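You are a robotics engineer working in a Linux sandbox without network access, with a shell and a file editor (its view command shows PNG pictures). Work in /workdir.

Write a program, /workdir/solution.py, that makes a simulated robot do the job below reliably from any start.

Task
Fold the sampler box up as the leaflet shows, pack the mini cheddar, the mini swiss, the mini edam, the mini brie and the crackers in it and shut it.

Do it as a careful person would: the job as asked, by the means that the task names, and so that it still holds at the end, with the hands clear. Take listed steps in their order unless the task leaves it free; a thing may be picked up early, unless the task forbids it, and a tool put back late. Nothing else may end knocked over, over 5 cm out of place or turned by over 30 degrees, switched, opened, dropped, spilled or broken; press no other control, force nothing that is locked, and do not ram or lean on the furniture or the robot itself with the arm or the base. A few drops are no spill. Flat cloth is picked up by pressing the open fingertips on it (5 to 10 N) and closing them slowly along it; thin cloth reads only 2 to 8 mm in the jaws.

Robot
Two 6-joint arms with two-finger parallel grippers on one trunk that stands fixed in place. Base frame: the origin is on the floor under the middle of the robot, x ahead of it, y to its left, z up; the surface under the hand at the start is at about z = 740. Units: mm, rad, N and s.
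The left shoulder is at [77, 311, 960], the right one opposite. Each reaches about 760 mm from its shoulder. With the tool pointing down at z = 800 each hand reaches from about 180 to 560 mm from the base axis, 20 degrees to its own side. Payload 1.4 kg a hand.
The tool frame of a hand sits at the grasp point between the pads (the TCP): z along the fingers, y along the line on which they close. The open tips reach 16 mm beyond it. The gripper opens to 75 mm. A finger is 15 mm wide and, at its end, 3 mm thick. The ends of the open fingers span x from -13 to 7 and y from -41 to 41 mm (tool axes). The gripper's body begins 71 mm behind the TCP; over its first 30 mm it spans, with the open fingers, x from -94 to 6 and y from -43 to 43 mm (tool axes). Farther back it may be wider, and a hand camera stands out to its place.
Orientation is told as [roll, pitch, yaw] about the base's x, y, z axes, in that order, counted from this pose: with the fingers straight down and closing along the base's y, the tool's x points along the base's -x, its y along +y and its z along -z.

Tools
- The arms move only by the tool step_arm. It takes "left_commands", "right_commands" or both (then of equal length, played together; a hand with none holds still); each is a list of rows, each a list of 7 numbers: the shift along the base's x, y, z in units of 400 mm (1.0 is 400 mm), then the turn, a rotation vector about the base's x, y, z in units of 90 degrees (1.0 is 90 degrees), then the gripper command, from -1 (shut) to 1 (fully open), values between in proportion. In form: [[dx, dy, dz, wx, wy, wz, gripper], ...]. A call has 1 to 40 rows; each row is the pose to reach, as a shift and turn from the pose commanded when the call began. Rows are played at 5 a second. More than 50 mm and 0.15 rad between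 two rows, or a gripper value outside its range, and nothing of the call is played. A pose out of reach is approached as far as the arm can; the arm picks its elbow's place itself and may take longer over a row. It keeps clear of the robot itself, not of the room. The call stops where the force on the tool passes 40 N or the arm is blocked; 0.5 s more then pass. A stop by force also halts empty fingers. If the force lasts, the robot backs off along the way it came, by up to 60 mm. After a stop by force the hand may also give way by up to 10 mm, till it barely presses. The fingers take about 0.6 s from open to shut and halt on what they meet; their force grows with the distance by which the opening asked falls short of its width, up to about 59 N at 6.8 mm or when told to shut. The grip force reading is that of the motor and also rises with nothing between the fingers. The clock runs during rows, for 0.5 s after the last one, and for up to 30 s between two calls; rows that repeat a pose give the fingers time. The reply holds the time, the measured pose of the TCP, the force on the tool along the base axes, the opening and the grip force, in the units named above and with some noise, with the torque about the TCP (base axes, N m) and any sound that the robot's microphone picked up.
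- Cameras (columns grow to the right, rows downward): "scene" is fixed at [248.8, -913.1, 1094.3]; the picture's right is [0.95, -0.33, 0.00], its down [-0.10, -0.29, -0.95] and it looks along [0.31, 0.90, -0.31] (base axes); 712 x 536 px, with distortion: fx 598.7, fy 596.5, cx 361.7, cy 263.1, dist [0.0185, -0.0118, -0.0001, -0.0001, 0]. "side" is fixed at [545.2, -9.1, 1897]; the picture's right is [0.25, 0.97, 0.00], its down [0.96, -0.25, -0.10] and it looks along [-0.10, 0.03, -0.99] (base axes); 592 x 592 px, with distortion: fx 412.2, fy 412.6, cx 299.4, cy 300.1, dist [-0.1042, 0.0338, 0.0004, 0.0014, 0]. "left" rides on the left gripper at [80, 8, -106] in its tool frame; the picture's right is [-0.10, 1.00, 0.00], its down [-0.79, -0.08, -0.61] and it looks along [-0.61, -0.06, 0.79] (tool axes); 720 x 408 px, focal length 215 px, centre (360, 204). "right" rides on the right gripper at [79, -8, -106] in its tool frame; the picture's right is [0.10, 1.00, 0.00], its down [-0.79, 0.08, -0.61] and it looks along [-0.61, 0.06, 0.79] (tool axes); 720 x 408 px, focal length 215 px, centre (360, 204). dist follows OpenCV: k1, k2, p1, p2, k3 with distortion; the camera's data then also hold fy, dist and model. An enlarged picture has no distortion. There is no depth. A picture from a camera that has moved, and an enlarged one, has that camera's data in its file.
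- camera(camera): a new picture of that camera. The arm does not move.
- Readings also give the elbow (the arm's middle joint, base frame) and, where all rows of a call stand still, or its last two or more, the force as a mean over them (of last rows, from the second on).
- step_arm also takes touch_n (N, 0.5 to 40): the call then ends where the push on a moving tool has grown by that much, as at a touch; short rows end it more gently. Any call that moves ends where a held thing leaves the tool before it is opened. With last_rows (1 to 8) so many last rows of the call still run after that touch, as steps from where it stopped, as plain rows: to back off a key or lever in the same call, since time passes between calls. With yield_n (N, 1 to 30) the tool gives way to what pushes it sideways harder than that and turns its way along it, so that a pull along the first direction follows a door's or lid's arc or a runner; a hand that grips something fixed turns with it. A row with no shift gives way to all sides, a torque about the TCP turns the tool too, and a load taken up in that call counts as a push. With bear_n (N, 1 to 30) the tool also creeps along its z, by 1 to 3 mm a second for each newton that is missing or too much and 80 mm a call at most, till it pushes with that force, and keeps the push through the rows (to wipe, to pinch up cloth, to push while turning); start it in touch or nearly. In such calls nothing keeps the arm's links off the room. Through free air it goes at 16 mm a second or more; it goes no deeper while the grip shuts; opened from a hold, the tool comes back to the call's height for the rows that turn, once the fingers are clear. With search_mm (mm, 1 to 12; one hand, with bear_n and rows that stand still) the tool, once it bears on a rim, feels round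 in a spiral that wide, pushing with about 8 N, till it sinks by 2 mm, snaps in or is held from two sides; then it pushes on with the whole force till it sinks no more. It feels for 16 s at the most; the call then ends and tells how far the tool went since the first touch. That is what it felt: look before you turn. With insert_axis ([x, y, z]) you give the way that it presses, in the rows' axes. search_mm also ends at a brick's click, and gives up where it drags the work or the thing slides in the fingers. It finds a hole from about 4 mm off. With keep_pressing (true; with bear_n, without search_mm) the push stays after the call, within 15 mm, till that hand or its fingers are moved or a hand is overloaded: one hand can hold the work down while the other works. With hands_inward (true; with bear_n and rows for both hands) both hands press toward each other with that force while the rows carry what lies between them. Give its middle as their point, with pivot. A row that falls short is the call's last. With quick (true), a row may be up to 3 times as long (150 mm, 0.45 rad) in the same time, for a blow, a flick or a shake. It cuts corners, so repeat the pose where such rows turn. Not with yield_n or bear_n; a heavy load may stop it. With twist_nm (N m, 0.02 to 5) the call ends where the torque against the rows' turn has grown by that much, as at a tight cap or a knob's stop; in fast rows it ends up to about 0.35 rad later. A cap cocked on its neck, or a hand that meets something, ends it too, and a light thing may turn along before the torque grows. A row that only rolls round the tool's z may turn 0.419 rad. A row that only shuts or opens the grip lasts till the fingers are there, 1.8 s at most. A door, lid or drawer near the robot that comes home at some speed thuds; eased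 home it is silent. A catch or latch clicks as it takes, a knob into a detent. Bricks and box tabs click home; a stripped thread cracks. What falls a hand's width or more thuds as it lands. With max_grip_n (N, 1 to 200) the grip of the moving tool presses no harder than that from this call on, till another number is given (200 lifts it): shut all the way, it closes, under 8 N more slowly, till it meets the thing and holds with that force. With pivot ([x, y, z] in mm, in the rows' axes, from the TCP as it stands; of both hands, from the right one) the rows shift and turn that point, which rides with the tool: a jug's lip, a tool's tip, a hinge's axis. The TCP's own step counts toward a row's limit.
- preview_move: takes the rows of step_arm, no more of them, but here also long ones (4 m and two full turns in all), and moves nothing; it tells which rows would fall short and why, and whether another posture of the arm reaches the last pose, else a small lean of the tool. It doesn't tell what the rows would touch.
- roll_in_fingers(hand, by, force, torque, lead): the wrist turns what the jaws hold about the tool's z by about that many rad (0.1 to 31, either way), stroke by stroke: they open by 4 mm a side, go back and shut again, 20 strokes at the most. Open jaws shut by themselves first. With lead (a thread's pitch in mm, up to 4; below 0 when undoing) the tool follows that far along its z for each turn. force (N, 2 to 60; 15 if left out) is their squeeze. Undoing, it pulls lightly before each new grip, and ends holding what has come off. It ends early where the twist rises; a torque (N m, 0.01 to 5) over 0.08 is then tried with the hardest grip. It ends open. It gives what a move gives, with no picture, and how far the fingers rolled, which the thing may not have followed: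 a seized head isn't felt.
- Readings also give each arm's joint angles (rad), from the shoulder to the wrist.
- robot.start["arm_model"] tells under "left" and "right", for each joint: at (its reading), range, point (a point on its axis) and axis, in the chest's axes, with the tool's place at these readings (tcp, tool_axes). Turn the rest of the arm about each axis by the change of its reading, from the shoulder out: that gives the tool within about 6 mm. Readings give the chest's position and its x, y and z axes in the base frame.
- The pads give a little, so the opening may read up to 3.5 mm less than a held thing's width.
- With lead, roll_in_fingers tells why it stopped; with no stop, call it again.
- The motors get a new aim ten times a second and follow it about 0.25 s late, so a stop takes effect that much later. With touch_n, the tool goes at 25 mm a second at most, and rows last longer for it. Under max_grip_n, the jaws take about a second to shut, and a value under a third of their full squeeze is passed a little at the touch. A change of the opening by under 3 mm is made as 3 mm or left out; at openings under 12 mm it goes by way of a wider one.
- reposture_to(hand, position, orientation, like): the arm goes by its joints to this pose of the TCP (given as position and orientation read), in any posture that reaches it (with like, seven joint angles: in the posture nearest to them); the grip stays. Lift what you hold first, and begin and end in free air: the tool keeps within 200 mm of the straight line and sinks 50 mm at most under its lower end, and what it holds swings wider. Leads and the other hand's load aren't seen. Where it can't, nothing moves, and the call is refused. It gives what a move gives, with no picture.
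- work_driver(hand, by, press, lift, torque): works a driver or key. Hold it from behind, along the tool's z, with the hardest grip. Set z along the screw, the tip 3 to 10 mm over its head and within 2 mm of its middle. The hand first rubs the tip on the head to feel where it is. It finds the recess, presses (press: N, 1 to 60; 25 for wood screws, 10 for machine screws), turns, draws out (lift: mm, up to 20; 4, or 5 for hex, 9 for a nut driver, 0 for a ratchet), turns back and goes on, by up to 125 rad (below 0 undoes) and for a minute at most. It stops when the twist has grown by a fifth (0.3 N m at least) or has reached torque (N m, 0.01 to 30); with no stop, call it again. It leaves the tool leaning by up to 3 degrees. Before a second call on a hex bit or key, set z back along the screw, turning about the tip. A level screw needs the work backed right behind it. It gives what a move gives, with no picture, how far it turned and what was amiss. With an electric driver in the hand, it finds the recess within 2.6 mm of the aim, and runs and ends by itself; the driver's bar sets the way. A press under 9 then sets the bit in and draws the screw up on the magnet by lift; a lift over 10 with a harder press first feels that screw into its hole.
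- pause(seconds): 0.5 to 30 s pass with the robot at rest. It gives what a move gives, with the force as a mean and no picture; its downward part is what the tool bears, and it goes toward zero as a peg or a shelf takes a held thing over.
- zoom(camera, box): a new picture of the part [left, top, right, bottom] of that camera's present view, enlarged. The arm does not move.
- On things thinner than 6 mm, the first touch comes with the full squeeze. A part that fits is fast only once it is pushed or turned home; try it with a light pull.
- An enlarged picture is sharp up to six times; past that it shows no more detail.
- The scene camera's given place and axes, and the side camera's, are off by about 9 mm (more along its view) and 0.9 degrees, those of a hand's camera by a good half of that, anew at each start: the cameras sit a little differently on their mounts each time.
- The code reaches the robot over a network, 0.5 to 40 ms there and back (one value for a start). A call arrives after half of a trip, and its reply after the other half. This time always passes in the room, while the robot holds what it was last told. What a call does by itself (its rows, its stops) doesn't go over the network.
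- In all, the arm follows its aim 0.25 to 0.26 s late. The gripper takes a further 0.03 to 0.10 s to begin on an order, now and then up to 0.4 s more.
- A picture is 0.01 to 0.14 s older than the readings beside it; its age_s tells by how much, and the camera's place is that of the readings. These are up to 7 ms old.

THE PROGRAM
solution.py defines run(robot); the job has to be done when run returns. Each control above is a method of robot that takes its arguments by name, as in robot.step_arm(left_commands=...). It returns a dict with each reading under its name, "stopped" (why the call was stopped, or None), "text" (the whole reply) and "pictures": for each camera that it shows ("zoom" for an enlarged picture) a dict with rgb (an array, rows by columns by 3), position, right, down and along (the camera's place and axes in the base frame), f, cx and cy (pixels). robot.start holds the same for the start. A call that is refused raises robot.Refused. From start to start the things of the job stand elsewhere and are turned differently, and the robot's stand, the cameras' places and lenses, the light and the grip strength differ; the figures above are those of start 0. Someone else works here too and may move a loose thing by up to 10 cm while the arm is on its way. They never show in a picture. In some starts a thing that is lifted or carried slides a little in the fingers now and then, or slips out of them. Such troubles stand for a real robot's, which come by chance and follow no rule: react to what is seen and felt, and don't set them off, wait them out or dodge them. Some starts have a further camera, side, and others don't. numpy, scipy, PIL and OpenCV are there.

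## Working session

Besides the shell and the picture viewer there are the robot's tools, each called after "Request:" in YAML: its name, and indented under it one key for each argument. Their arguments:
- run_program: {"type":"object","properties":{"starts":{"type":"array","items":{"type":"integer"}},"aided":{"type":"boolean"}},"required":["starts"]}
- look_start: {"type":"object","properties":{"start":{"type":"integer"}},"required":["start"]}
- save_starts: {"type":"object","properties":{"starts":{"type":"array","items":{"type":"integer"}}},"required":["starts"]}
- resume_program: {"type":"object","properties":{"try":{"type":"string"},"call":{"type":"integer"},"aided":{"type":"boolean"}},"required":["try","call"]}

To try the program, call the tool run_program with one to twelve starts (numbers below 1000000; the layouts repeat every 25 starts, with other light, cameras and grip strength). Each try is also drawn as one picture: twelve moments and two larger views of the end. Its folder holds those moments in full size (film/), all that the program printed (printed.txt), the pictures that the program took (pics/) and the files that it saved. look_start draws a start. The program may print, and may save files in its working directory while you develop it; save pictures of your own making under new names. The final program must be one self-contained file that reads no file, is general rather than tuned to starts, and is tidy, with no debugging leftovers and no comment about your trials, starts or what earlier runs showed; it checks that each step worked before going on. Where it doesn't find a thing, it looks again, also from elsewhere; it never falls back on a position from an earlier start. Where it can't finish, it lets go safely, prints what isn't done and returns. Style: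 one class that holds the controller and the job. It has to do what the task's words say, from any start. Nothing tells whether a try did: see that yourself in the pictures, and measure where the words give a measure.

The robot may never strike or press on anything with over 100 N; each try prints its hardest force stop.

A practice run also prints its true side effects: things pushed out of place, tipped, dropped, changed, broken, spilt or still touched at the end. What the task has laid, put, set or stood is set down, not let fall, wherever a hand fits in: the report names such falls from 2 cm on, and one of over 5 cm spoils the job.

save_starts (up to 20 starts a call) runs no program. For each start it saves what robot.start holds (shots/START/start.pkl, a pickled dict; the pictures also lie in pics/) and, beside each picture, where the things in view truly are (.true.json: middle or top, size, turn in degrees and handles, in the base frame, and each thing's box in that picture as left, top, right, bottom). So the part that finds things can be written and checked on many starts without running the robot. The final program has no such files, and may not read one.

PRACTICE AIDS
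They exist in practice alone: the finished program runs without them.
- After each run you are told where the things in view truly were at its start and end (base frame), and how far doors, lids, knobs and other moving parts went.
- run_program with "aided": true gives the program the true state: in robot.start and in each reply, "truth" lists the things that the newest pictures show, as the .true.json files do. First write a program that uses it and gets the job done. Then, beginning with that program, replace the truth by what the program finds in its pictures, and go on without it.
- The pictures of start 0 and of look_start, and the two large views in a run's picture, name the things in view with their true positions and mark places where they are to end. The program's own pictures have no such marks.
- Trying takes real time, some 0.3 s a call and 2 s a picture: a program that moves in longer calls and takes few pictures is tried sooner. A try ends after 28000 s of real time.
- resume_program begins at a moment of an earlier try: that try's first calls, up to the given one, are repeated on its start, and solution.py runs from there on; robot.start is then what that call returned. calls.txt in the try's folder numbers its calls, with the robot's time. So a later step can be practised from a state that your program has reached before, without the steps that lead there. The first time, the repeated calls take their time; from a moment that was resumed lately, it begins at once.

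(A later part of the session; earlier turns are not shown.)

Request:
run_program:
  starts: [143,194]
  aided: true

```text
start 143: the program ran to its end; ended at 386 s after 270 calls; force stops 0; side effects: none; picture: runs/103_start143/film.png
truly, at the start (base frame, mm): sampler box middle [457.0, 105.0, 741.0], turned 176.0 degrees; mini cheddar middle [676.0, 394.0, 751.0], turned 152.0 degrees; sampler box inside top [457.0, 104.0, 743.0], turned 176.0 degrees; mini swiss middle [365.0, -425.0, 751.0], turned 167.0 degrees; mini edam middle [548.0, 463.0, 751.0], turned -150.0 degrees; mini brie middle [418.0, 430.0, 751.0], turned -96.0 degrees; crackers middle [545.0, -354.0, 751.0], turned -103.0 degrees; sampler box right front ear middle [344.0, 242.0, 741.0], turned to -0.0 degrees (shut 90.0, open 0.0); sampler box right side middle [334.0, 115.0, 741.0], turned to 0.0 degrees (shut 90.0, open 0.0); sampler box front wall middle [467.0, 233.0, 741.0], turned to -0.0 degrees (shut 90.0, open 0.0); sampler box wall top middle [469.0, 263.0, 741.0], turned to -0.0 degrees (shut 90.0, open 0.0); sampler box inner wall middle [471.0, 292.0, 741.0], turned to 0.0 degrees (shut 90.0, open 0.0); sampler box lid flap middle [428.0, -263.0, 741.0], turned to 0.0 degrees (shut 90.0, open 0.0); sampler box right back ear middle [324.0, -12.0, 741.0], turned to 0.0 degrees (shut 90.0, open 0.0); sampler box right lid wing middle [324.0, -140.0, 741.0], turned to 0.0 degrees (shut 90.0, open 0.0); sampler box left front ear middle [589.0, 223.0, 741.0], turned to -0.0 degrees (shut 90.0, open 0.0)
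truly, at the end (base frame, mm): sampler box middle [457.0, 105.0, 741.0], turned 176.0 degrees; mini cheddar middle [676.0, 394.0, 751.0], turned 152.0 degrees; sampler box inside top [457.0, 104.0, 743.0], turned 176.0 degrees; mini swiss middle [365.0, -425.0, 751.0], turned 167.0 degrees; mini edam middle [548.0, 463.0, 751.0], turned -150.0 degrees; mini brie middle [418.0, 430.0, 751.0], turned -96.0 degrees; crackers middle [545.0, -354.0, 751.0], turned -103.0 degrees; sampler box right front ear middle [344.0, 242.0, 741.0], turned to -0.0 degrees (shut 90.0, open 0.0); sampler box right side middle [334.0, 115.0, 741.0], turned to 0.0 degrees (shut 90.0, open 0.0); sampler box front wall middle [467.0, 233.0, 741.0], turned to -0.0 degrees (shut 90.0, open 0.0); sampler box wall top middle [469.0, 263.0, 741.0], turned to -0.0 degrees (shut 90.0, open 0.0); sampler box inner wall middle [471.0, 292.0, 741.0], turned to 0.0 degrees (shut 90.0, open 0.0); sampler box lid flap middle [428.0, -263.0, 741.0], turned to 0.0 degrees (shut 90.0, open 0.0); sampler box right back ear middle [324.0, -12.0, 741.0], turned to 0.0 degrees (shut 90.0, open 0.0); sampler box right lid wing middle [324.0, -140.0, 741.0], turned to 0.0 degrees (shut 90.0, open 0.0); sampler box left front ear middle [589.0, 223.0, 741.0], turned to -0.0 degrees (shut 90.0, open 0.0)
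truly, parts that move: sampler box right front ear turns from 90 (shut) to 0 (open) degrees: -0 at the start, -0 to -0 on the way, -0 at the end; sampler box right side turns from 90 (shut) to 0 (open) degrees: 0 at the start, 0 to 0 on the way, 0 at the end; sampler box front wall turns from 90 (shut) to 0 (open) degrees: -0 at the start, -0 to -0 on the way, -0 at the end; sampler box wall top turns from 90 (shut) to 0 (open) degrees: -0 at the start, -0 to -0 on the way, -0 at the end; sampler box inner wall turns from 90 (shut) to 0 (open) degrees: 0 at the start, 0 to 0 on the way, 0 at the end; sampler box lid flap turns from 90 (shut) to 0 (open) degrees: 0 at the start, 0 to 0 on the way, 0 at the end; sampler box right back ear turns from 90 (shut) to 0 (open) degrees: 0 at the start, 0 to 0 on the way, 0 at the end; sampler box right lid wing turns from 90 (shut) to 0 (open) degrees: 0 at the start, 0 to 0 on the way, 0 at the end

start 194: the program ran to its end; ended at 380 s after 270 calls; force stops 0; side effects: none; picture: runs/103_start194/film.png
truly, at the start (base frame, mm): sampler box middle [506.0, 1.0, 741.0], turned 157.0 degrees; mini cheddar middle [639.0, 392.0, 751.0], turned 159.0 degrees; sampler box inside top [506.0, 0.0, 743.0], turned 157.0 degrees; mini swiss middle [330.0, -472.0, 751.0], turned -166.0 degrees; mini edam middle [446.0, 339.0, 751.0], turned -97.0 degrees; mini brie middle [657.0, 257.0, 751.0], turned -32.0 degrees; crackers middle [480.0, -558.0, 751.0], turned -160.0 degrees; sampler box lid flap middle [362.0, -339.0, 741.0], turned to 0.0 degrees (shut 90.0, open 0.0); sampler box lid middle [408.0, -230.0, 741.0], turned to 0.0 degrees (shut 90.0, open 0.0); sampler box right lid wing middle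 [303.0, -189.0, 741.0], turned to 0.0 degrees (shut 90.0, open 0.0); sampler box left lid wing middle [511.0, -278.0, 741.0], turned to 0.0 degrees (shut 90.0, open 0.0); sampler box right front ear middle [443.0, 167.0, 741.0], turned to -0.0 degrees (shut 90.0, open 0.0)
truly, at the end (base frame, mm): sampler box middle [506.0, 1.0, 741.0], turned 157.0 degrees; mini cheddar middle [639.0, 392.0, 751.0], turned 159.0 degrees; sampler box inside top [506.0, 0.0, 743.0], turned 157.0 degrees; mini swiss middle [330.0, -472.0, 751.0], turned -166.0 degrees; mini edam middle [446.0, 339.0, 751.0], turned -97.0 degrees; mini brie middle [657.0, 257.0, 751.0], turned -32.0 degrees; crackers middle [480.0, -558.0, 751.0], turned -160.0 degrees; sampler box lid flap middle [362.0, -339.0, 741.0], turned to 0.0 degrees (shut 90.0, open 0.0); sampler box lid middle [408.0, -230.0, 741.0], turned to 0.0 degrees (shut 90.0, open 0.0); sampler box right lid wing middle [303.0, -189.0, 741.0], turned to 0.0 degrees (shut 90.0, open 0.0); sampler box left lid wing middle [511.0, -278.0, 741.0], turned to 0.0 degrees (shut 90.0, open 0.0); sampler box right front ear middle [443.0, 167.0, 741.0], turned to -0.0 degrees (shut 90.0, open 0.0)
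truly, parts that move: sampler box lid flap turns from 90 (shut) to 0 (open) degrees: 0 at the start, 0 to 0 on the way, 0 at the end; sampler box lid turns from 90 (shut) to 0 (open) degrees: 0 at the start, 0 to 0 on the way, 0 at the end; sampler box right lid wing turns from 90 (shut) to 0 (open) degrees: 0 at the start, 0 to 0 on the way, 0 at the end; sampler box left lid wing turns from 90 (shut) to 0 (open) degrees: 0 at the start, 0 to 0 on the way, 0 at the end; sampler box right front ear turns from 90 (shut) to 0 (open) degrees: -0 at the start, -0 to -0 on the way, -0 at the end
```

```bash
cd /workdir; ls; ls runs | tail -5; cat solution.py; wc -l src/*.py
```

```text
dev
pics
runs
shots
solution.py
src
src_093
src_095
src_098
start0
102_start38
102_start69
102_start99
103_start143
103_start194
import sys; sys.path.insert(0,'/workdir/dev')
import numpy as np
def run(robot):
    g=np.random.default_rng(1); f=open('log.txt','w'); last=[0]
    def rows(gap,n,wiggle=0,**o):
        c=[[0,0,wiggle*(i%2)/400,0,0,0,gap/37.5-1] for i in range(1,n+1)]
        r=robot.step_arm(left_commands=c,right_commands=c,**o); t=r['time_s']-last[0]; last[0]=r['time_s']
        return f"{t:.1f} {r['left_finger_gap']:.1f} {r['right_finger_gap']:.1f}"
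    for i in range(90):
        cap=[1,2,7][i%3]; mode=(i//3)%3; a=g.uniform(48,60); b=g.uniform(39,42)
        o=rows(a,2,max_grip_n=200 if i%2 else cap)
        c=rows(b,*[(1,0),(4,0),(8,.5)][mode],max_grip_n=cap)
        print(cap,mode,i%2,f'{a:.1f}',o,f'{b:.1f}',c,rows(b,2,.5),file=f,flush=True)
   459 src/geometry.py
   494 src/job.py
   195 src/planner.py
   224 src/rig.py
   199 src/sight.py
   434 src/strokes.py
   493 src/vision.py
  2498 total
```

```bash
cd /workdir; cat runs/103_start143/log.txt | head -80
```

```text
1 0 0 54.1 2.0 54.0 54.0 41.9 1.3 41.0 41.0 0.9 41.0 41.0
2 0 1 49.7 1.1 50.0 50.0 41.8 1.1 40.0 41.0 1.5 40.0 41.0
7 0 0 51.7 1.1 52.0 52.0 40.3 1.3 40.0 39.0 0.9 40.0 39.0
1 1 1 57.9 1.1 58.0 58.0 40.2 2.3 39.0 40.0 1.0 39.0 40.0
2 1 0 54.6 1.1 55.0 54.0 39.1 2.1 39.0 39.0 0.9 39.0 39.0
7 1 1 57.0 1.1 57.0 57.0 40.6 2.1 42.0 42.2 0.9 42.0 42.2
1 2 0 52.0 1.1 52.0 52.2 41.4 3.1 42.0 39.2 1.4 42.0 41.2
2 2 1 51.6 1.1 52.0 51.5 40.4 3.2 39.0 41.5 1.5 39.0 38.5
7 2 0 49.6 1.1 50.0 49.5 40.2 2.3 41.0 40.5 0.9 41.0 40.5
1 0 1 50.4 1.1 51.0 50.5 39.8 1.3 39.0 37.5 1.5 39.0 40.5
2 0 0 57.0 1.1 57.0 57.0 39.8 1.7 38.0 39.0 1.4 38.0 39.0
7 0 1 53.8 1.1 54.0 54.0 41.9 1.3 41.0 41.0 0.9 41.0 41.0
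1 1 0 59.5 1.1 60.0 59.0 41.2 2.4 41.0 40.0 0.9 41.0 40.0
2 1 1 54.5 1.3 55.0 54.0 39.8 1.9 40.0 39.0 0.9 40.0 39.0
7 1 0 49.9 1.1 50.0 50.0 41.9 1.5 41.0 41.0 1.0 41.0 41.0
1 2 1 54.2 1.5 54.0 54.0 39.3 2.9 38.0 38.0 0.9 38.0 38.0
2 2 0 55.5 1.1 56.0 55.0 41.3 2.9 40.0 42.0 0.9 40.0 42.0
7 2 1 55.4 1.1 55.0 55.0 41.8 2.7 42.0 43.5 1.0 42.0 43.5
1 0 0 48.5 0.9 49.0 48.5 40.6 1.1 39.0 38.5 1.4 39.0 38.5
2 0 1 53.5 1.1 54.0 53.5 39.2 1.5 39.0 37.5 0.9 39.0 37.5
7 0 0 55.7 1.1 56.0 55.5 41.6 1.5 43.0 40.5 1.0 43.0 40.5
1 1 1 55.1 1.1 55.0 55.5 39.8 2.1 40.0 39.5 0.9 40.0 39.5
2 1 0 58.1 1.1 58.0 57.5 40.5 2.3 39.0 39.5 0.9 39.0 39.5
7 1 1 54.1 1.1 54.0 54.5 41.3 2.0 41.0 41.5 0.9 41.0 41.5
1 2 0 49.8 1.1 50.0 49.5 41.5 3.0 41.0 42.5 1.5 41.0 39.5
2 2 1 56.2 1.1 56.0 56.5 41.4 2.9 40.0 40.5 1.0 40.0 40.5
7 2 0 50.3 1.1 50.0 50.5 41.4 2.7 41.0 40.5 0.9 41.0 40.5
1 0 1 50.3 1.1 50.0 50.5 39.2 1.3 37.0 37.5 1.4 37.0 37.5
2 0 0 58.3 1.2 58.0 58.5 41.6 1.5 42.0 39.5 1.4 42.0 42.2
7 0 1 58.5 1.1 59.0 58.5 40.4 1.7 40.0 39.5 0.9 40.0 39.5
1 1 0 51.3 1.1 51.0 51.5 39.0 1.9 39.0 39.5 1.0 39.0 39.5
2 1 1 55.7 1.1 56.0 55.5 41.2 2.1 41.0 39.5 0.9 41.0 39.5
7 1 0 58.0 1.1 58.0 58.5 39.8 2.3 39.0 40.5 0.9 39.0 40.5
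1 2 1 50.6 1.1 51.0 50.5 40.9 3.3 39.0 40.5 0.9 39.0 40.5
2 2 0 57.7 1.1 58.0 57.5 41.9 2.9 42.0 41.5 0.9 42.0 41.5
7 2 1 49.8 1.1 50.0 49.5 40.4 2.5 40.0 40.5 0.9 40.0 40.5
1 0 0 58.7 1.5 59.0 58.5 40.3 1.8 40.0 39.5 0.9 40.0 39.5
2 0 1 55.1 1.1 55.0 55.5 39.1 1.5 39.0 39.5 0.9 39.0 39.5
7 0 0 56.1 1.1 56.0 56.5 41.8 1.5 43.0 43.5 0.9 43.0 43.5
1 1 1 57.9 1.1 58.0 57.5 41.7 2.2 42.0 41.5 0.9 42.0 41.5
2 1 0 55.9 1.1 56.0 55.5 39.7 2.1 40.0 39.5 0.9 40.0 39.5
7 1 1 57.2 1.1 57.0 57.5 39.6 2.3 41.0 39.5 1.0 41.0 39.5
1 2 0 58.0 1.1 58.0 57.5 39.2 3.6 37.0 39.5 1.4 40.0 39.5
2 2 1 57.9 1.1 58.0 57.5 39.5 3.1 39.0 38.5 0.9 39.0 38.5
7 2 0 52.5 1.3 53.0 52.5 40.0 2.8 40.0 39.5 0.9 40.0 39.5
1 0 1 56.3 1.1 56.0 56.5 39.5 1.5 40.0 37.5 1.4 40.0 40.5
2 0 0 52.8 1.1 53.0 52.5 39.0 1.3 37.0 39.5 1.5 40.0 39.5
7 0 1 51.1 1.1 51.0 51.5 40.3 1.3 41.0 41.5 0.9 41.0 41.5
1 1 0 49.3 0.9 49.0 49.5 40.9 2.2 39.0 40.5 1.5 39.0 40.5
2 1 1 52.6 1.1 53.0 52.5 41.2 1.9 40.0 39.5 0.9 40.0 39.5
7 1 0 55.8 1.1 56.0 55.5 40.3 2.2 40.0 40.5 0.9 40.0 40.5
1 2 1 58.4 1.1 59.0 58.5 40.9 3.1 41.0 39.5 0.9 41.0 39.5
2 2 0 57.7 1.1 58.0 57.5 40.0 3.1 39.0 38.5 0.9 39.0 38.5
7 2 1 54.5 1.1 55.0 54.5 39.6 3.0 39.0 38.5 0.9 39.0 38.5
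1 0 0 60.0 1.1 60.0 59.5 39.7 1.7 39.0 38.5 0.9 39.0 38.5
2 0 1 51.1 1.1 51.0 51.5 39.2 1.3 39.0 38.5 0.9 39.0 38.5
7 0 0 51.1 1.1 51.0 51.5 41.3 1.2 41.0 42.5 0.9 41.0 42.5
1 1 1 56.4 1.1 56.0 56.5 39.4 2.3 40.0 38.5 0.9 40.0 38.5
2 1 0 52.5 1.5 53.0 52.5 40.3 1.9 40.0 40.5 0.9 40.0 40.5
7 1 1 56.0 1.2 56.0 55.5 40.4 2.3 40.2 40.5 0.9 40.2 40.5
1 2 0 55.0 1.1 55.2 54.5 41.5 3.4 39.2 42.2 1.4 39.2 39.2
2 2 1 56.7 1.2 56.2 56.2 40.1 2.9 40.2 40.2 0.9 40.2 40.2
7 2 0 53.4 1.1 53.2 53.2 40.1 2.7 41.2 40.2 0.9 41.2 40.2
1 0 1 49.3 1.1 49.2 49.2 39.6 1.1 40.2 37.5 1.5 40.2 40.5
2 0 0 51.4 1.1 51.2 51.5 39.9 1.3 39.2 39.5 0.9 39.2 39.5
7 0 1 51.8 1.1 51.2 51.5 40.7 1.1 39.5 41.5 0.9 39.5 41.5
1 1 0 59.7 1.1 59.5 59.5 41.3 2.3 40.5 41.5 1.0 40.5 41.5
2 1 1 57.5 1.1 57.5 57.5 41.3 2.1 41.5 41.5 0.9 41.5 41.5
7 1 0 55.2 1.1 55.5 55.5 41.8 1.9 42.5 42.5 0.9 42.5 42.5
1 2 1 56.3 1.1 56.5 56.5 40.5 3.5 38.5 40.5 1.4 38.5 40.5
2 2 0 48.9 1.1 48.5 48.5 40.5 3.1 38.5 41.5 1.4 38.5 38.5
7 2 1 50.6 1.4 50.5 50.5 39.4 2.5 38.5 40.5 0.9 38.5 40.5
1 0 0 54.1 1.1 54.5 54.5 41.4 1.3 41.5 41.5 0.9 41.5 41.5
2 0 1 51.5 1.1 51.5 51.5 41.3 1.3 39.5 39.5 1.4 39.2 39.5
7 0 0 54.3 1.2 54.2 54.5 39.4 1.5 40.0 38.5 0.9 40.0 38.5
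1 1 1 59.6 1.1 60.0 59.5 40.2 2.9 38.0 41.2 1.5 38.0 38.2
2 1 0 51.5 1.1 52.0 51.2 41.5 1.7 40.0 41.2 0.9 40.0 41.2
7 1 1 49.5 1.1 50.0 49.2 41.2 1.8 43.0 40.2 0.9 43.0 40.2
1 2 0 50.3 1.1 50.0 50.2 40.2 2.5 40.0 40.2 0.9 40.0 40.2
2 2 1 50.8 1.1 51.0 50.2 41.5 2.5 42.0 41.2 0.9 42.0 41.2
```

```bash
cd /workdir; cat src/job.py
```

```text
from sight import *

ENOUGH = 0.85
EARS_SPLAYED = -28.0


class Job(Sight):
    # ---- carrying strokes out

    def arrive(self, stroke, name=None):
        """Bring the hand over the work, and see that the work is still where it was."""
        self.working = stroke.hand
        self.travel(stroke.hand, stroke.q[0], stroke.keys[0].gap, 2)
        self.confirm(stroke.hand, stroke.keys[2].tip, name)

    def approach(self, stroke):
        """From over the work to the stroke's second key, just clear of it."""
        h, near = stroke.hand, stroke.keys[1]
        self.follow({h: [near]}, 1, 3)
        self.settle(h, near)
        if norm(self.miss(h, near)) > 14:
            raise Setback("the hand is held off its way")

    def begin(self, stroke, pin=None):
        self.arrive(pin or stroke)
        if pin:
            self.approach(pin)
            self.follow({pin.hand: pin.keys[2:3]})
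            self.follow({pin.hand: pin.keys[3:]})
            self.arrive(stroke)
        self.approach(stroke)
        return stroke.hand, stroke.keys

    def finish(self, stroke, pin=None, **angles):
        self.angles.update(angles)
        self.stand_by(stroke.hand)
        if pin:
            self.withdraw(pin.hand, 65 * UP)
            self.stand_by(pin.hand)

    def lift(self, name, stroke):
        h, keys = self.begin(stroke)
        self.follow({h: keys[2:3]})
        for attempt in range(4):
            nip = keys[16:29] if attempt else keys[3:16]
            self.follow({h: nip[:1]}, 1)
            self.follow({h: nip[1:2]}, 4, max_grip_n=15)
            self.follow({h: nip[2:-2]})
            held = self.gap(h) > FLAT_FOLDS[name.strip("+-")][0] - 10
            self.follow({h: nip[-2:]}, 1)
            if attempt and held:
                break
        self.follow({h: keys[-1:]})
        self.finish(stroke, **{name: rest_angle(LIFT_TOP)})

    def fold(self, name, top, stroke, pin):
        h, keys = self.begin(stroke, pin)
        self.follow({h: keys[2:7]})
        self.follow({h: keys[7:-7]}, every=2, patience=2, max_grip_n=15)
        self.follow({h: keys[-7:-4]}, every=2, most=10, patience=2)
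        self.settle(h, keys[-5], 2.5, 2, False, 10)
        self.trim[h] = self.trim[h] / 3
        self.follow({h: keys[-4:]}, every=2)
        self.finish(stroke, pin, **{**dict.fromkeys(subtree(name), EARS_SPLAYED), name: rest_angle(top)})

    def fold_ear(self, name, top, stroke, pin):
        h, keys = self.begin(stroke, pin)
        self.follow({h: keys[2:-4]}, every=2, patience=1, most=4)
        self.follow({h: keys[-4:-3]}, 3, max_grip_n=7)
        self.follow({h: keys[-3:]})
        self.finish(stroke, pin, **{name: rest_angle(top)})

    def raise_front(self, stroke, pin):
        h, keys = self.begin(stroke, pin)
        self.follow({h: keys[2:6]})
        self.follow({h: keys[6:]}, every=3)
        self.finish(stroke, pin, front=33, top=3, inner=27)

    def crease_top(self, stroke):
        h, keys = self.begin(stroke)
        self.follow({h: keys[2:3]}, 1, 3)
        self.settle(h, keys[2])
        self.follow({h: keys[3:4]}, 4, max_grip_n=45)
        self.follow({h: keys[4:-2]}, 0, 3, most=5)
        self.follow({h: keys[-2:-1]}, 2)
        self.follow({h: keys[-1:]})
        self.finish(stroke, front=30, top=rest_angle(CREASED), inner=12)

    def roll(self, stroke, pin):
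        h, keys = self.begin(stroke, pin)
        self.follow({h: keys[2:-5]}, every=2, most=5, patience=1, max_grip_n=55)
        self.trim[h] = np.zeros(6)
        self.follow({h: keys[-5:-4]}, 3)
        self.follow({h: keys[-5:-4]}, 3, max_grip_n=15)
        self.follow({h: keys[-4:-3]}, 2)
        self.follow({h: keys[-3:-2]}, 1)
        self.follow({h: keys[-2:]})
        self.finish(stroke, pin, front=90, top=78, inner=102)

    def seat_tabs(self, stroke):
        h, keys = self.begin(stroke)
        self.follow({h: keys[2:3]}, 1, 4)
        self.follow({h: keys[3:4]}, 5, max_grip_n=11)
        self.follow({h: keys[4:5]}, 3)
        self.follow({h: keys[5:6]}, 1)
        self.follow({h: keys[6:7]}, 2)
        self.follow({h: keys[7:]})
        self.finish(stroke)

    def press_tabs(self, stroke):
        h, keys = self.begin(stroke)
        for k in keys[2:-2]:
            self.follow({h: [k]}, 2)
            if norm(self.miss(h, k)) > 8:
                raise Setback("the fingers are off the wall's top")
            if self.clicked:
                break
        self.follow({h: keys[-2:]})
        self.finish(stroke)

    def prop(self, stroke, pin):
        h, keys = self.begin(stroke, pin)
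        self.follow({h: keys[2:3]}, 1, 4)
        self.follow({h: keys[3:4]}, 4, max_grip_n=6)
        self.follow({h: keys[4:-2]}, every=4)
        self.follow({h: keys[-2:-1]}, 2)
        self.follow({h: keys[-1:]})
        self.finish(stroke, pin, back=15, lid=-3)

    def swing(self, stroke, pin):
        h, keys = self.begin(stroke, pin)
        self.follow({h: keys[2:]}, every=4)
        self.finish(stroke, pin, back=32, lid=0)

    def brace(self, stroke, last=-2):
        self.approach(stroke)
        self.follow({stroke.hand: stroke.keys[2:last]}, 1, 3)

    def shut(self, closer, front_brace, tuck, back_brace):
        rear, h, bent = closer.hand, tuck.hand, "tilt" in closer.pick
        self.arrive(front_brace)
        self.brace(front_brace)
        self.arrive(closer)
        self.approach(closer)
        self.follow({rear: closer.keys[2:-2 if bent else None]}, 0, 4, patience=1)
        self.angles.update(back=90, lid=closer.keys[-1].angles["lid"])
        self.follow({h: front_brace.keys[-2:]})
        self.travel(h, tuck.q[0], tuck.keys[0].gap, 2)
        self.brace(tuck, 3)
        if not bent:
            self.withdraw(rear, -45 * closer.keys[-1].R[:, 2])
            self.travel(rear, back_brace.q[0], 0.0, 2)
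            self.brace(back_brace)
        *_, braced, away, over = (closer if bent else back_brace).keys
        for attempt in range(3):
            keys = [raised(k, -1.5 * attempt, 3 * attempt * self.outward("back"), k.step) for k in tuck.keys]
            for k in keys[3:9]:
                self.follow({h: [k], rear: [changed(braced, push=braced.push - k.push * [1, 1, 0, 0, 0, 0])]}, 1, 3, most=4)
            self.trim[h] = self.trim[h] / 3
            for k in keys[9:-2]:
                self.follow({h: [k], rear: [braced]}, 1)
            if self.miss(h, tuck.keys[-3])[2] < 4:
                break
        self.follow({h: tuck.keys[-2:]})
        self.follow({rear: [away, over]})
        self.angles.update(lid=90, flap=90)
        self.stand_by()

    def shift(self, goal, stroke):
        h, keys = self.begin(stroke)
        self.follow({h: keys[2:3]}, 1, 4)
        self.follow({h: keys[3:4]}, 4, max_grip_n=25)
        self.follow({h: keys[4:-2]}, 0, 3)
        self.settle(h, keys[-3], 1.5, 2)
        self.place = goal
        self.follow({h: keys[-2:-1]}, 2)
        self.follow({h: keys[-1:]})
        self.finish(stroke)

    def fetch(self, name, stroke):
        self.arrive(stroke, name)
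        self.approach(stroke)
        self.follow({stroke.hand: stroke.keys[2:]})
        self.items[name] = changed(self.items[name], place=stroke.pick["goal"])
        self.finish(stroke)

    def grasp(self, h, item, down):
        """The jaws close a little more each time, till they squeeze gently; the limit on their force alone is passed at the touch."""
        for opening in item.width - item.give - 0.4 * np.arange(5):
            self.follow({h: [changed(down, opening=opening + 4)] * 6 + [changed(down, opening=opening)]}, 3, max_grip_n=7)
            if self.squeeze(h) > 1.8:
                p, R = self.pose(h)
                return SimpleNamespace(name=item.name, corners=(item_corners(item, item.place) - p) @ R, opening=opening)
        self.follow({h: [down]}, 4)
        raise Setback(f"the {item.name} was missed")

    def carry(self, name, pick, put):
        h, (over, near, down) = pick.hand, pick.keys
        self.arrive(pick, name)
        self.approach(pick)
        self.follow({h: [down]}, 1, 4)
        self.carrying = self.grasp(h, self.items[name], down)
        try:
            self.follow({h: [changed(over if self.is_inside(self.items[name].place) else near, opening=self.carrying.opening)]})
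            self.set_down(name, put)
        except Setback:
            if self.has_lost_load():
                self.carrying = None
                self.withdraw(h, 20 * UP, gap=down.gap)
            elif self.carrying:
                self.set_down(name, pick)
            raise
        finally:
            self.carrying = None
        self.finish(put)

    def set_down(self, name, stroke):
        h, (over, near, down) = stroke.hand, (changed(k, opening=self.carrying.opening) for k in stroke.keys)
        self.travel(h, stroke.q[0 if self.is_inside(stroke.pick["place"]) else 1], near.opening, 2)
        if self.has_lost_load():
            raise Setback(f"the {name} has slipped")
        self.follow({h: [near]}, 1, 3)
        self.settle(h, near)
        self.follow({h: [down]}, 1, 4)
        self.carrying, opening = None, self.gap(h) + 9
        self.note(name, stroke.pick["place"])
        self.follow({h: [changed(down, opening=opening)]}, 3)
        self.follow({h: [changed(k, opening=opening) for k in (near, over)]})

    def retreat(self):
        """Let go, back out along the fingers and stand by."""
        for h in (self.working, OTHER[self.working]) * 2:
            p, R = self.pose(h)
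            with suppress(Setback):
                if p[2] < TABLE + 150:
                    gripping = self.squeeze(h) > 1 and self.gap(h) > 1
                    self.withdraw(h, -35 * R[:, 2], 35 * UP, gap=min(self.gap(h) + 20 * gripping, 75))
            with suppress(Setback):
                self.stand_by(h)
        for h in HANDS:
            if not self.is_parked(h, 0.3):
                with suppress(Setback):
                    self.escape(h)

    # ---- deciding what to do

    def attempt(self, label, plan, action, *arguments, most=10):
        """Carry a plan out, unless it has none or has failed too often."""
        if self.tries(label) >= most:
            raise Stuck(label)
        self.tried.setdefault(label, []).append(plan.strokes)
        if not plan.strokes:
            raise Setback(f"no way to {label}")
        action(*arguments, *plan.strokes)

    def tries(self, label):
        return len(self.tried.get(label, ()))

    def afresh(self, label):
        """The present knowledge, to plan other strokes with than those that were tried for a step."""
        return self.supposing(shunned=[stroke for strokes in self.tried.get(label, ()) for stroke in strokes])

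    def panel_step(self, name, top, home):
        if self.angles[name] > 14:
            return step("fold the " + name, home, lambda job: job.plan_fold(name, top), partial(self.fold, name, top))

        def plan(job):
            lift, then = job.plan_lift(name), job.supposing(angles={**job.angles, name: 22}).plan_fold(name, top)
            return changed(min(lift, then, key=lambda p: p.score), strokes=lift.strokes)

        return step("lift the " + name, home, plan, partial(self.lift, name))

    def folding_steps(self):
        """The steps that the leaflet allows next; none once the box is folded up."""
        a = self.angles

        def x_for(side):
            return 432 if self.outward(side)[0] < 0 else 400

        sides = [side for side in SIDES if a[side] < 77 and all(a[ear] < 30 for ear in subtree(side)[1:])]
        if sides:
            return [self.panel_step(side, 152, (x_for(side), 30)) for side in sides]
        ears = [ear for ear in EARS if a[ear] < (72 if "front" in ear else 80) and a["back"] < 8]
        if ears:
            return [step("fold the " + ear, (x_for(PANELS[ear].parent), 20), lambda job, ear=ear: job.plan_ear(ear, 175),
                         partial(self.fold_ear, ear, 175)) for ear in ears]
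        if not self.latched:
            if sum(a[name] for name in ROLLED) < 14:
                return [step("lift the inner wall", (432, 110), lambda job: job.plan_lift("inner"), partial(self.lift, "inner"))]
            if a["front"] < 18 and a["top"] < 25:
                return [step("raise the front wall", (425, 110), lambda job: job.plan_front(job.raise_options), self.raise_front)]
            if a["top"] < 35:
                return [step("crease the wall's top", (425, 110), lambda job: job.plan_alone(job.crease_options), self.crease_top)]
            return [step("roll the front wall", (425, 110), lambda job: job.plan_front(job.roll_options), self.roll)]
        if not self.clicked and self.tries("press the tabs home") > self.tries("seat the tabs") < 3:
            return [step("seat the tabs", (425, 110), lambda job: job.plan_alone(job.seat_options), self.seat_tabs)]
        if not self.clicked and self.tries("press the tabs home") < 4:
            return [step("press the tabs home", (425, 110), lambda job: job.plan_alone(job.press_options), self.press_tabs)]
        if a["back"] < 8:
            wings = [wing for wing in WINGS if a[wing] < 84]
            if wings:
                return [self.panel_step(wing, 172, (425, 110)) for wing in wings]
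            if a["flap"] < 48:
                return [self.panel_step("flap", 106, (425, 110))]
            return [step("raise the lid", (425, 110), lambda job: job.plan_prop(), self.prop)]
        if a["back"] < 24:
            return [step("fold the back wall", (425, 110), lambda job: job.plan_swing(), self.swing)]
        return []

    def home_place(self, home, dx=0.0, dy=0.0, dyaw=0.0):
        """The box square to the robot, with its lid to the side where it is now."""
        side = np.sign(self.outward("front")[1])
        return np.array([home[0] + dx, side * (home[1] + dy), self.place[2] + wrapped(np.pi * (side > 0) + rad(dyaw) - self.place[2])])

    def room_at(self, place, points):
        """Free room between points and the box at a place."""
        return np.min([block_room(panel_block(name, frame), points) for name, frame in panel_frames(place, self.angles).items()], 0)

    def fit_places(self, home):
        """Places near home where the box lies on the table and clear of the leaflet, the nearest first."""
        offsets = sorted(product((0, 14, -14, 28, -28, -42), (0, 40, -40), (0, 10, -10)), key=lambda d: norm(np.divide(d, (14, 35, 5))))
        for place in (self.home_place(home, *offset) for offset in offsets):
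            corners = self.supposing(place=place).box_corners(12)
            if place[0] > self.table[0][0] + 85 and all(block_room(block, corners).min() > 0 for block in self.furniture):
                yield place

    def is_near(self, place):
        return (np.abs(place - self.place) < (16, 40, rad(7))).all()

    def advance(self, steps):
        """Do one of the steps, or first make room for it or bring the box to where it can be done."""
        steps = [changed(s, plan=lambda job, s=s: s.plan(job.afresh(s.label))) for s in steps]
        plan, chosen = max(((s.plan(self), s) for s in steps), key=lambda pair: pair[0].score)
        if plan.margin < ENOUGH or not self.is_near(self.home_place(chosen.home)):
            bare = self.supposing(items={})
            free, chosen = max(((s.plan(bare), s) for s in steps), key=lambda pair: pair[0].score)
            if self.standing_walls() and self.tries("make way to " + chosen.label) < 3:
                best, goal = plan_of(), None
                for place in islice(self.fit_places(chosen.home), 20):
                    there = min(chosen.plan(bare.supposing(place=place)), bare.plan_shift(np.linspace(self.place, place, 4)),
                                key=lambda p: p.score)
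                    if there.score > best.score:
                        best, goal = there, place
                    if there.margin >= ENOUGH and there.score > 1.5:
                        break
                if best.score > free.score + 0.8 or goal is not None and not self.is_near(goal):
                    return self.bring_box(goal, "make way to " + chosen.label)
            plan = chosen.plan(self)
            if self.unpacked() and plan.margin < min(ENOUGH, free.margin - 0.15):
                tips = np.array([k.tip for stroke in free.strokes for k in stroke.keys])
                return self.set_aside(min(self.unpacked(), key=lambda name: norm(tips - frame_at(self.items[name].place)[1]).min()))
        self.attempt(chosen.label, plan, chosen.action)

    def bring_box(self, goal, label):
        places = np.linspace(self.place, goal, 4)
        for name in self.unpacked():
            centre = frame_at(self.items[name].place)[1][None] + UP * ITEM_HEIGHT / 2
            if not self.is_inside(self.items[name].place) and min(self.room_at(place, centre)[0] for place in places[1:]) < 42:
                return self.set_aside(name)
        self.attempt(label, self.afresh(label).plan_shift(places), self.shift, goal)

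    def unpacked(self):
        return [name for name in ITEMS if name in self.items and name not in self.packed]

    def room_for(self, name, points):
        """Free room round points of the table for an item; none near the table's edges."""
        points = points + UP * ITEM_HEIGHT / 2
        inside = (points[..., :2] > self.table[0] + 50).all(-1) & (points[..., :2] < self.table[1] - 50).all(-1)
        return inside * np.min([self.room_at(self.place, points), *(block_room(block, points) for block in self.obstacles(name))], 0)

    def spare_places(self, name):
        """Clear places within reach; crosswise to the arm is best, as an item can then be taken either way round."""
        places = {}
        for h in HANDS:
            foot = self.arms[h].points[0]
            rings = [(radius, rad(bearing) * np.sign(foot[1])) for radius in (300, 370, 440, 500, 560) for bearing in range(-38, 75, 7)]
            points = np.array([foot * LEVEL + TABLE * UP + radius * turn(UP * heading)[:, 0] for radius, heading in rings])
            for point, (_, heading), room in zip(points, rings, self.room_for(name, points)):
                cost = 0.002 * norm(point[:2] - self.items[name].place[:2]) + 0.08 * max(65 - room, 0)
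                for yaw in (0, 60, 90, 120, 180, -60, -90, -120) if room > 45 else ():
                    places[point[0], point[1], heading + rad(yaw)] = cost + 0.008 * abs(abs(yaw) - 90)
        return places

    def set_aside(self, name):
        """Put an item beyond the ends of the blank, or as nearly so as there is room."""
        side = np.sign(self.outward("front")[1])

        def short(place):
            return max(min(side * place[1] + 430, 400 - side * place[1]), 0)

        least = np.clip(short(self.items[name].place) - 20, 0, 60)
        self.relocate(name, {place: cost + 0.05 * short(place) for place, cost in self.spare_places(name).items() if short(place) <= least})

    def relocate(self, name, places):
        plan = self.afresh("move the " + name).plan_move(name, places)
        if plan.margin > 0.6:
            return self.attempt("move the " + name, plan, self.carry, name)
        self.attempt("fetch the " + name, self.afresh("fetch the " + name).plan_fetch(name), self.fetch, name)

    def plan_fetch(self, name):
        """The best slide toward an arm, along a clear way, to where the item can be grasped."""
        start, strokes = frame_at(self.items[name].place)[1], []
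        for h in HANDS:
            foot, goals = self.arms[h].points[0], {}
            for way, bearing in product((50, 90, 130, 180, 230), range(-75, 76, 15)):
                path = start + np.linspace(0.3, 1, 6)[:, None] * way * (turn(UP * rad(bearing)) @ unit((foot - start) * LEVEL))
                if self.room_for(name, path).min() > 40:
                    reach = norm((foot - path[-1]) * LEVEL)
                    goals[(*path[-1, :2], self.items[name].place[2])] = 0.012 * max(reach - 500, 0) + 0.003 * way + 0.008 * abs(bearing)
            good = self.graspable(h, name, goals)
            strokes += self.fetch_options(h, name, {goal: cost + 2 * (goal not in good) for goal, cost in goals.items()})
        return best_alone(strokes)

    def fits_in(self, name, place):
        """Whether an item at a place in the box is clear of the others, and of the walls where the lid's wings and flap come down."""
        item = changed(self.items[name], place=place)
        spots = seen_from(self.place, item_corners(item, place))[:, :2]
        return (np.abs(spots - [0, 1.5]) < (84, 81)).all() and all(overlap(item, other) < 30 for other in self.items.values() if other.name != name)

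    def slots(self, name):
        """Free places for an item in the box: best the cheddar's in the middle, with the wedges pointing to it, else any."""
        near = -np.sign(cos(np.degrees(self.place[2])))
        best = {"cheddar": [(-11 * near, 0, 0)], "crackers": [(41 * near, y, 0) for y in (48, -48)]}.get(
            name, [(41 * sx, y, 90 - 90 * sx) for sx in (1, -1) for y in (48, -48)])
        for spots in (best, product(*[(-55, -41, -20, 0, 20, 41, 55)] * 2, (0, 90, 180, 270))):
            places = {tuple(placed_on(self.place, vec(x, y + 1.5, rad(yaw + extra)))) for x, y, yaw in spots for extra in self.items[name].turns}
            free = {place: 0.0 for place in places if self.fits_in(name, place)}
            if free:
                break
        return free

    def straighten(self, name):
        """An item that has fallen into the box where no hand can take it is slid clear of the walls and of the others."""
        place, label = self.items[name].place, "slide the " + name
        goals = {tuple(place + way * turn(UP * rad(bearing))[:, 0]): 0.02 * way for way in (10, 20, 32) for bearing in range(0, 360, 30)}
        goals = {goal: cost for goal, cost in goals.items() if self.fits_in(name, goal)}
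        good = set().union(*(self.graspable(h, name, goals) for h in HANDS))
        goals, job = {goal: cost + 2 * (goal not in good) for goal, cost in goals.items()}, self.afresh(label)
        plan = job.plan_alone(lambda h: job.fetch_options(h, name, goals))
        if self.tries(label) >= 3 or not plan.strokes:
            return self.note(name, place)
        self.attempt(label, plan, self.fetch, name)

    def pack(self, name):
        """Lay an item in the box, or first to where a hand can take it the way that a free slot needs."""
        goal, label = next(self.fit_places((400, 20)), self.place), "pack the " + name
        if not self.is_near(goal) and self.tries("make way to pack") < 3:
            return self.bring_box(goal, "make way to pack")
        slots, inside = self.slots(name), self.is_inside(self.items[name].place)
        plan = self.afresh(label).plan_move(name, slots)
        if inside and (plan.margin < ENOUGH or self.tries(label) >= 6):
            return self.straighten(name)
        if plan.margin > 0.6:
            return self.attempt(label, plan, self.carry, name, most=12)
        places, good = self.spare_places(name), set()
        for h in HANDS:
            grips = {tuple(o.pick["grip"]): 0 for o in self.grasp_options(h, name, slots) if o.margin > 0.8}
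            good |= self.graspable(h, name, places, grips)
        self.relocate(name, {place: places[place] for place in good})

    def work(self):
        """Do the next thing that the job needs; False once there is none."""
        self.observe()
        if self.is_shut():
            return False
        steps = self.folding_steps()
        if steps:
            self.advance(steps)
        elif self.unpacked():
            self.pack(max(self.unpacked(), key=lambda name: self.is_inside(self.items[name].place)))
        elif len(self.items) < len(ITEMS) and self.tries("find the goods") < 2:
            self.attempt("find the goods", plan_of(), None)
        else:
            self.advance([step("shut the lid", (405, 20), lambda job: job.plan_shut(), self.shut)])
        return True

    def run(self):
        try:
            self.survey()
            self.loop()
        except (Setback, Stuck) as reason:
            print("Not done:", reason)
        missing = [name for name in ITEMS if name not in self.packed]
        if missing:
            print("Not seen in the box:", ", ".join(missing))

    def loop(self):
        for _ in range(150):
            try:
                if not self.work():
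                    return
            except Setback:
                self.retreat()
        raise Stuck("too many setbacks")
```

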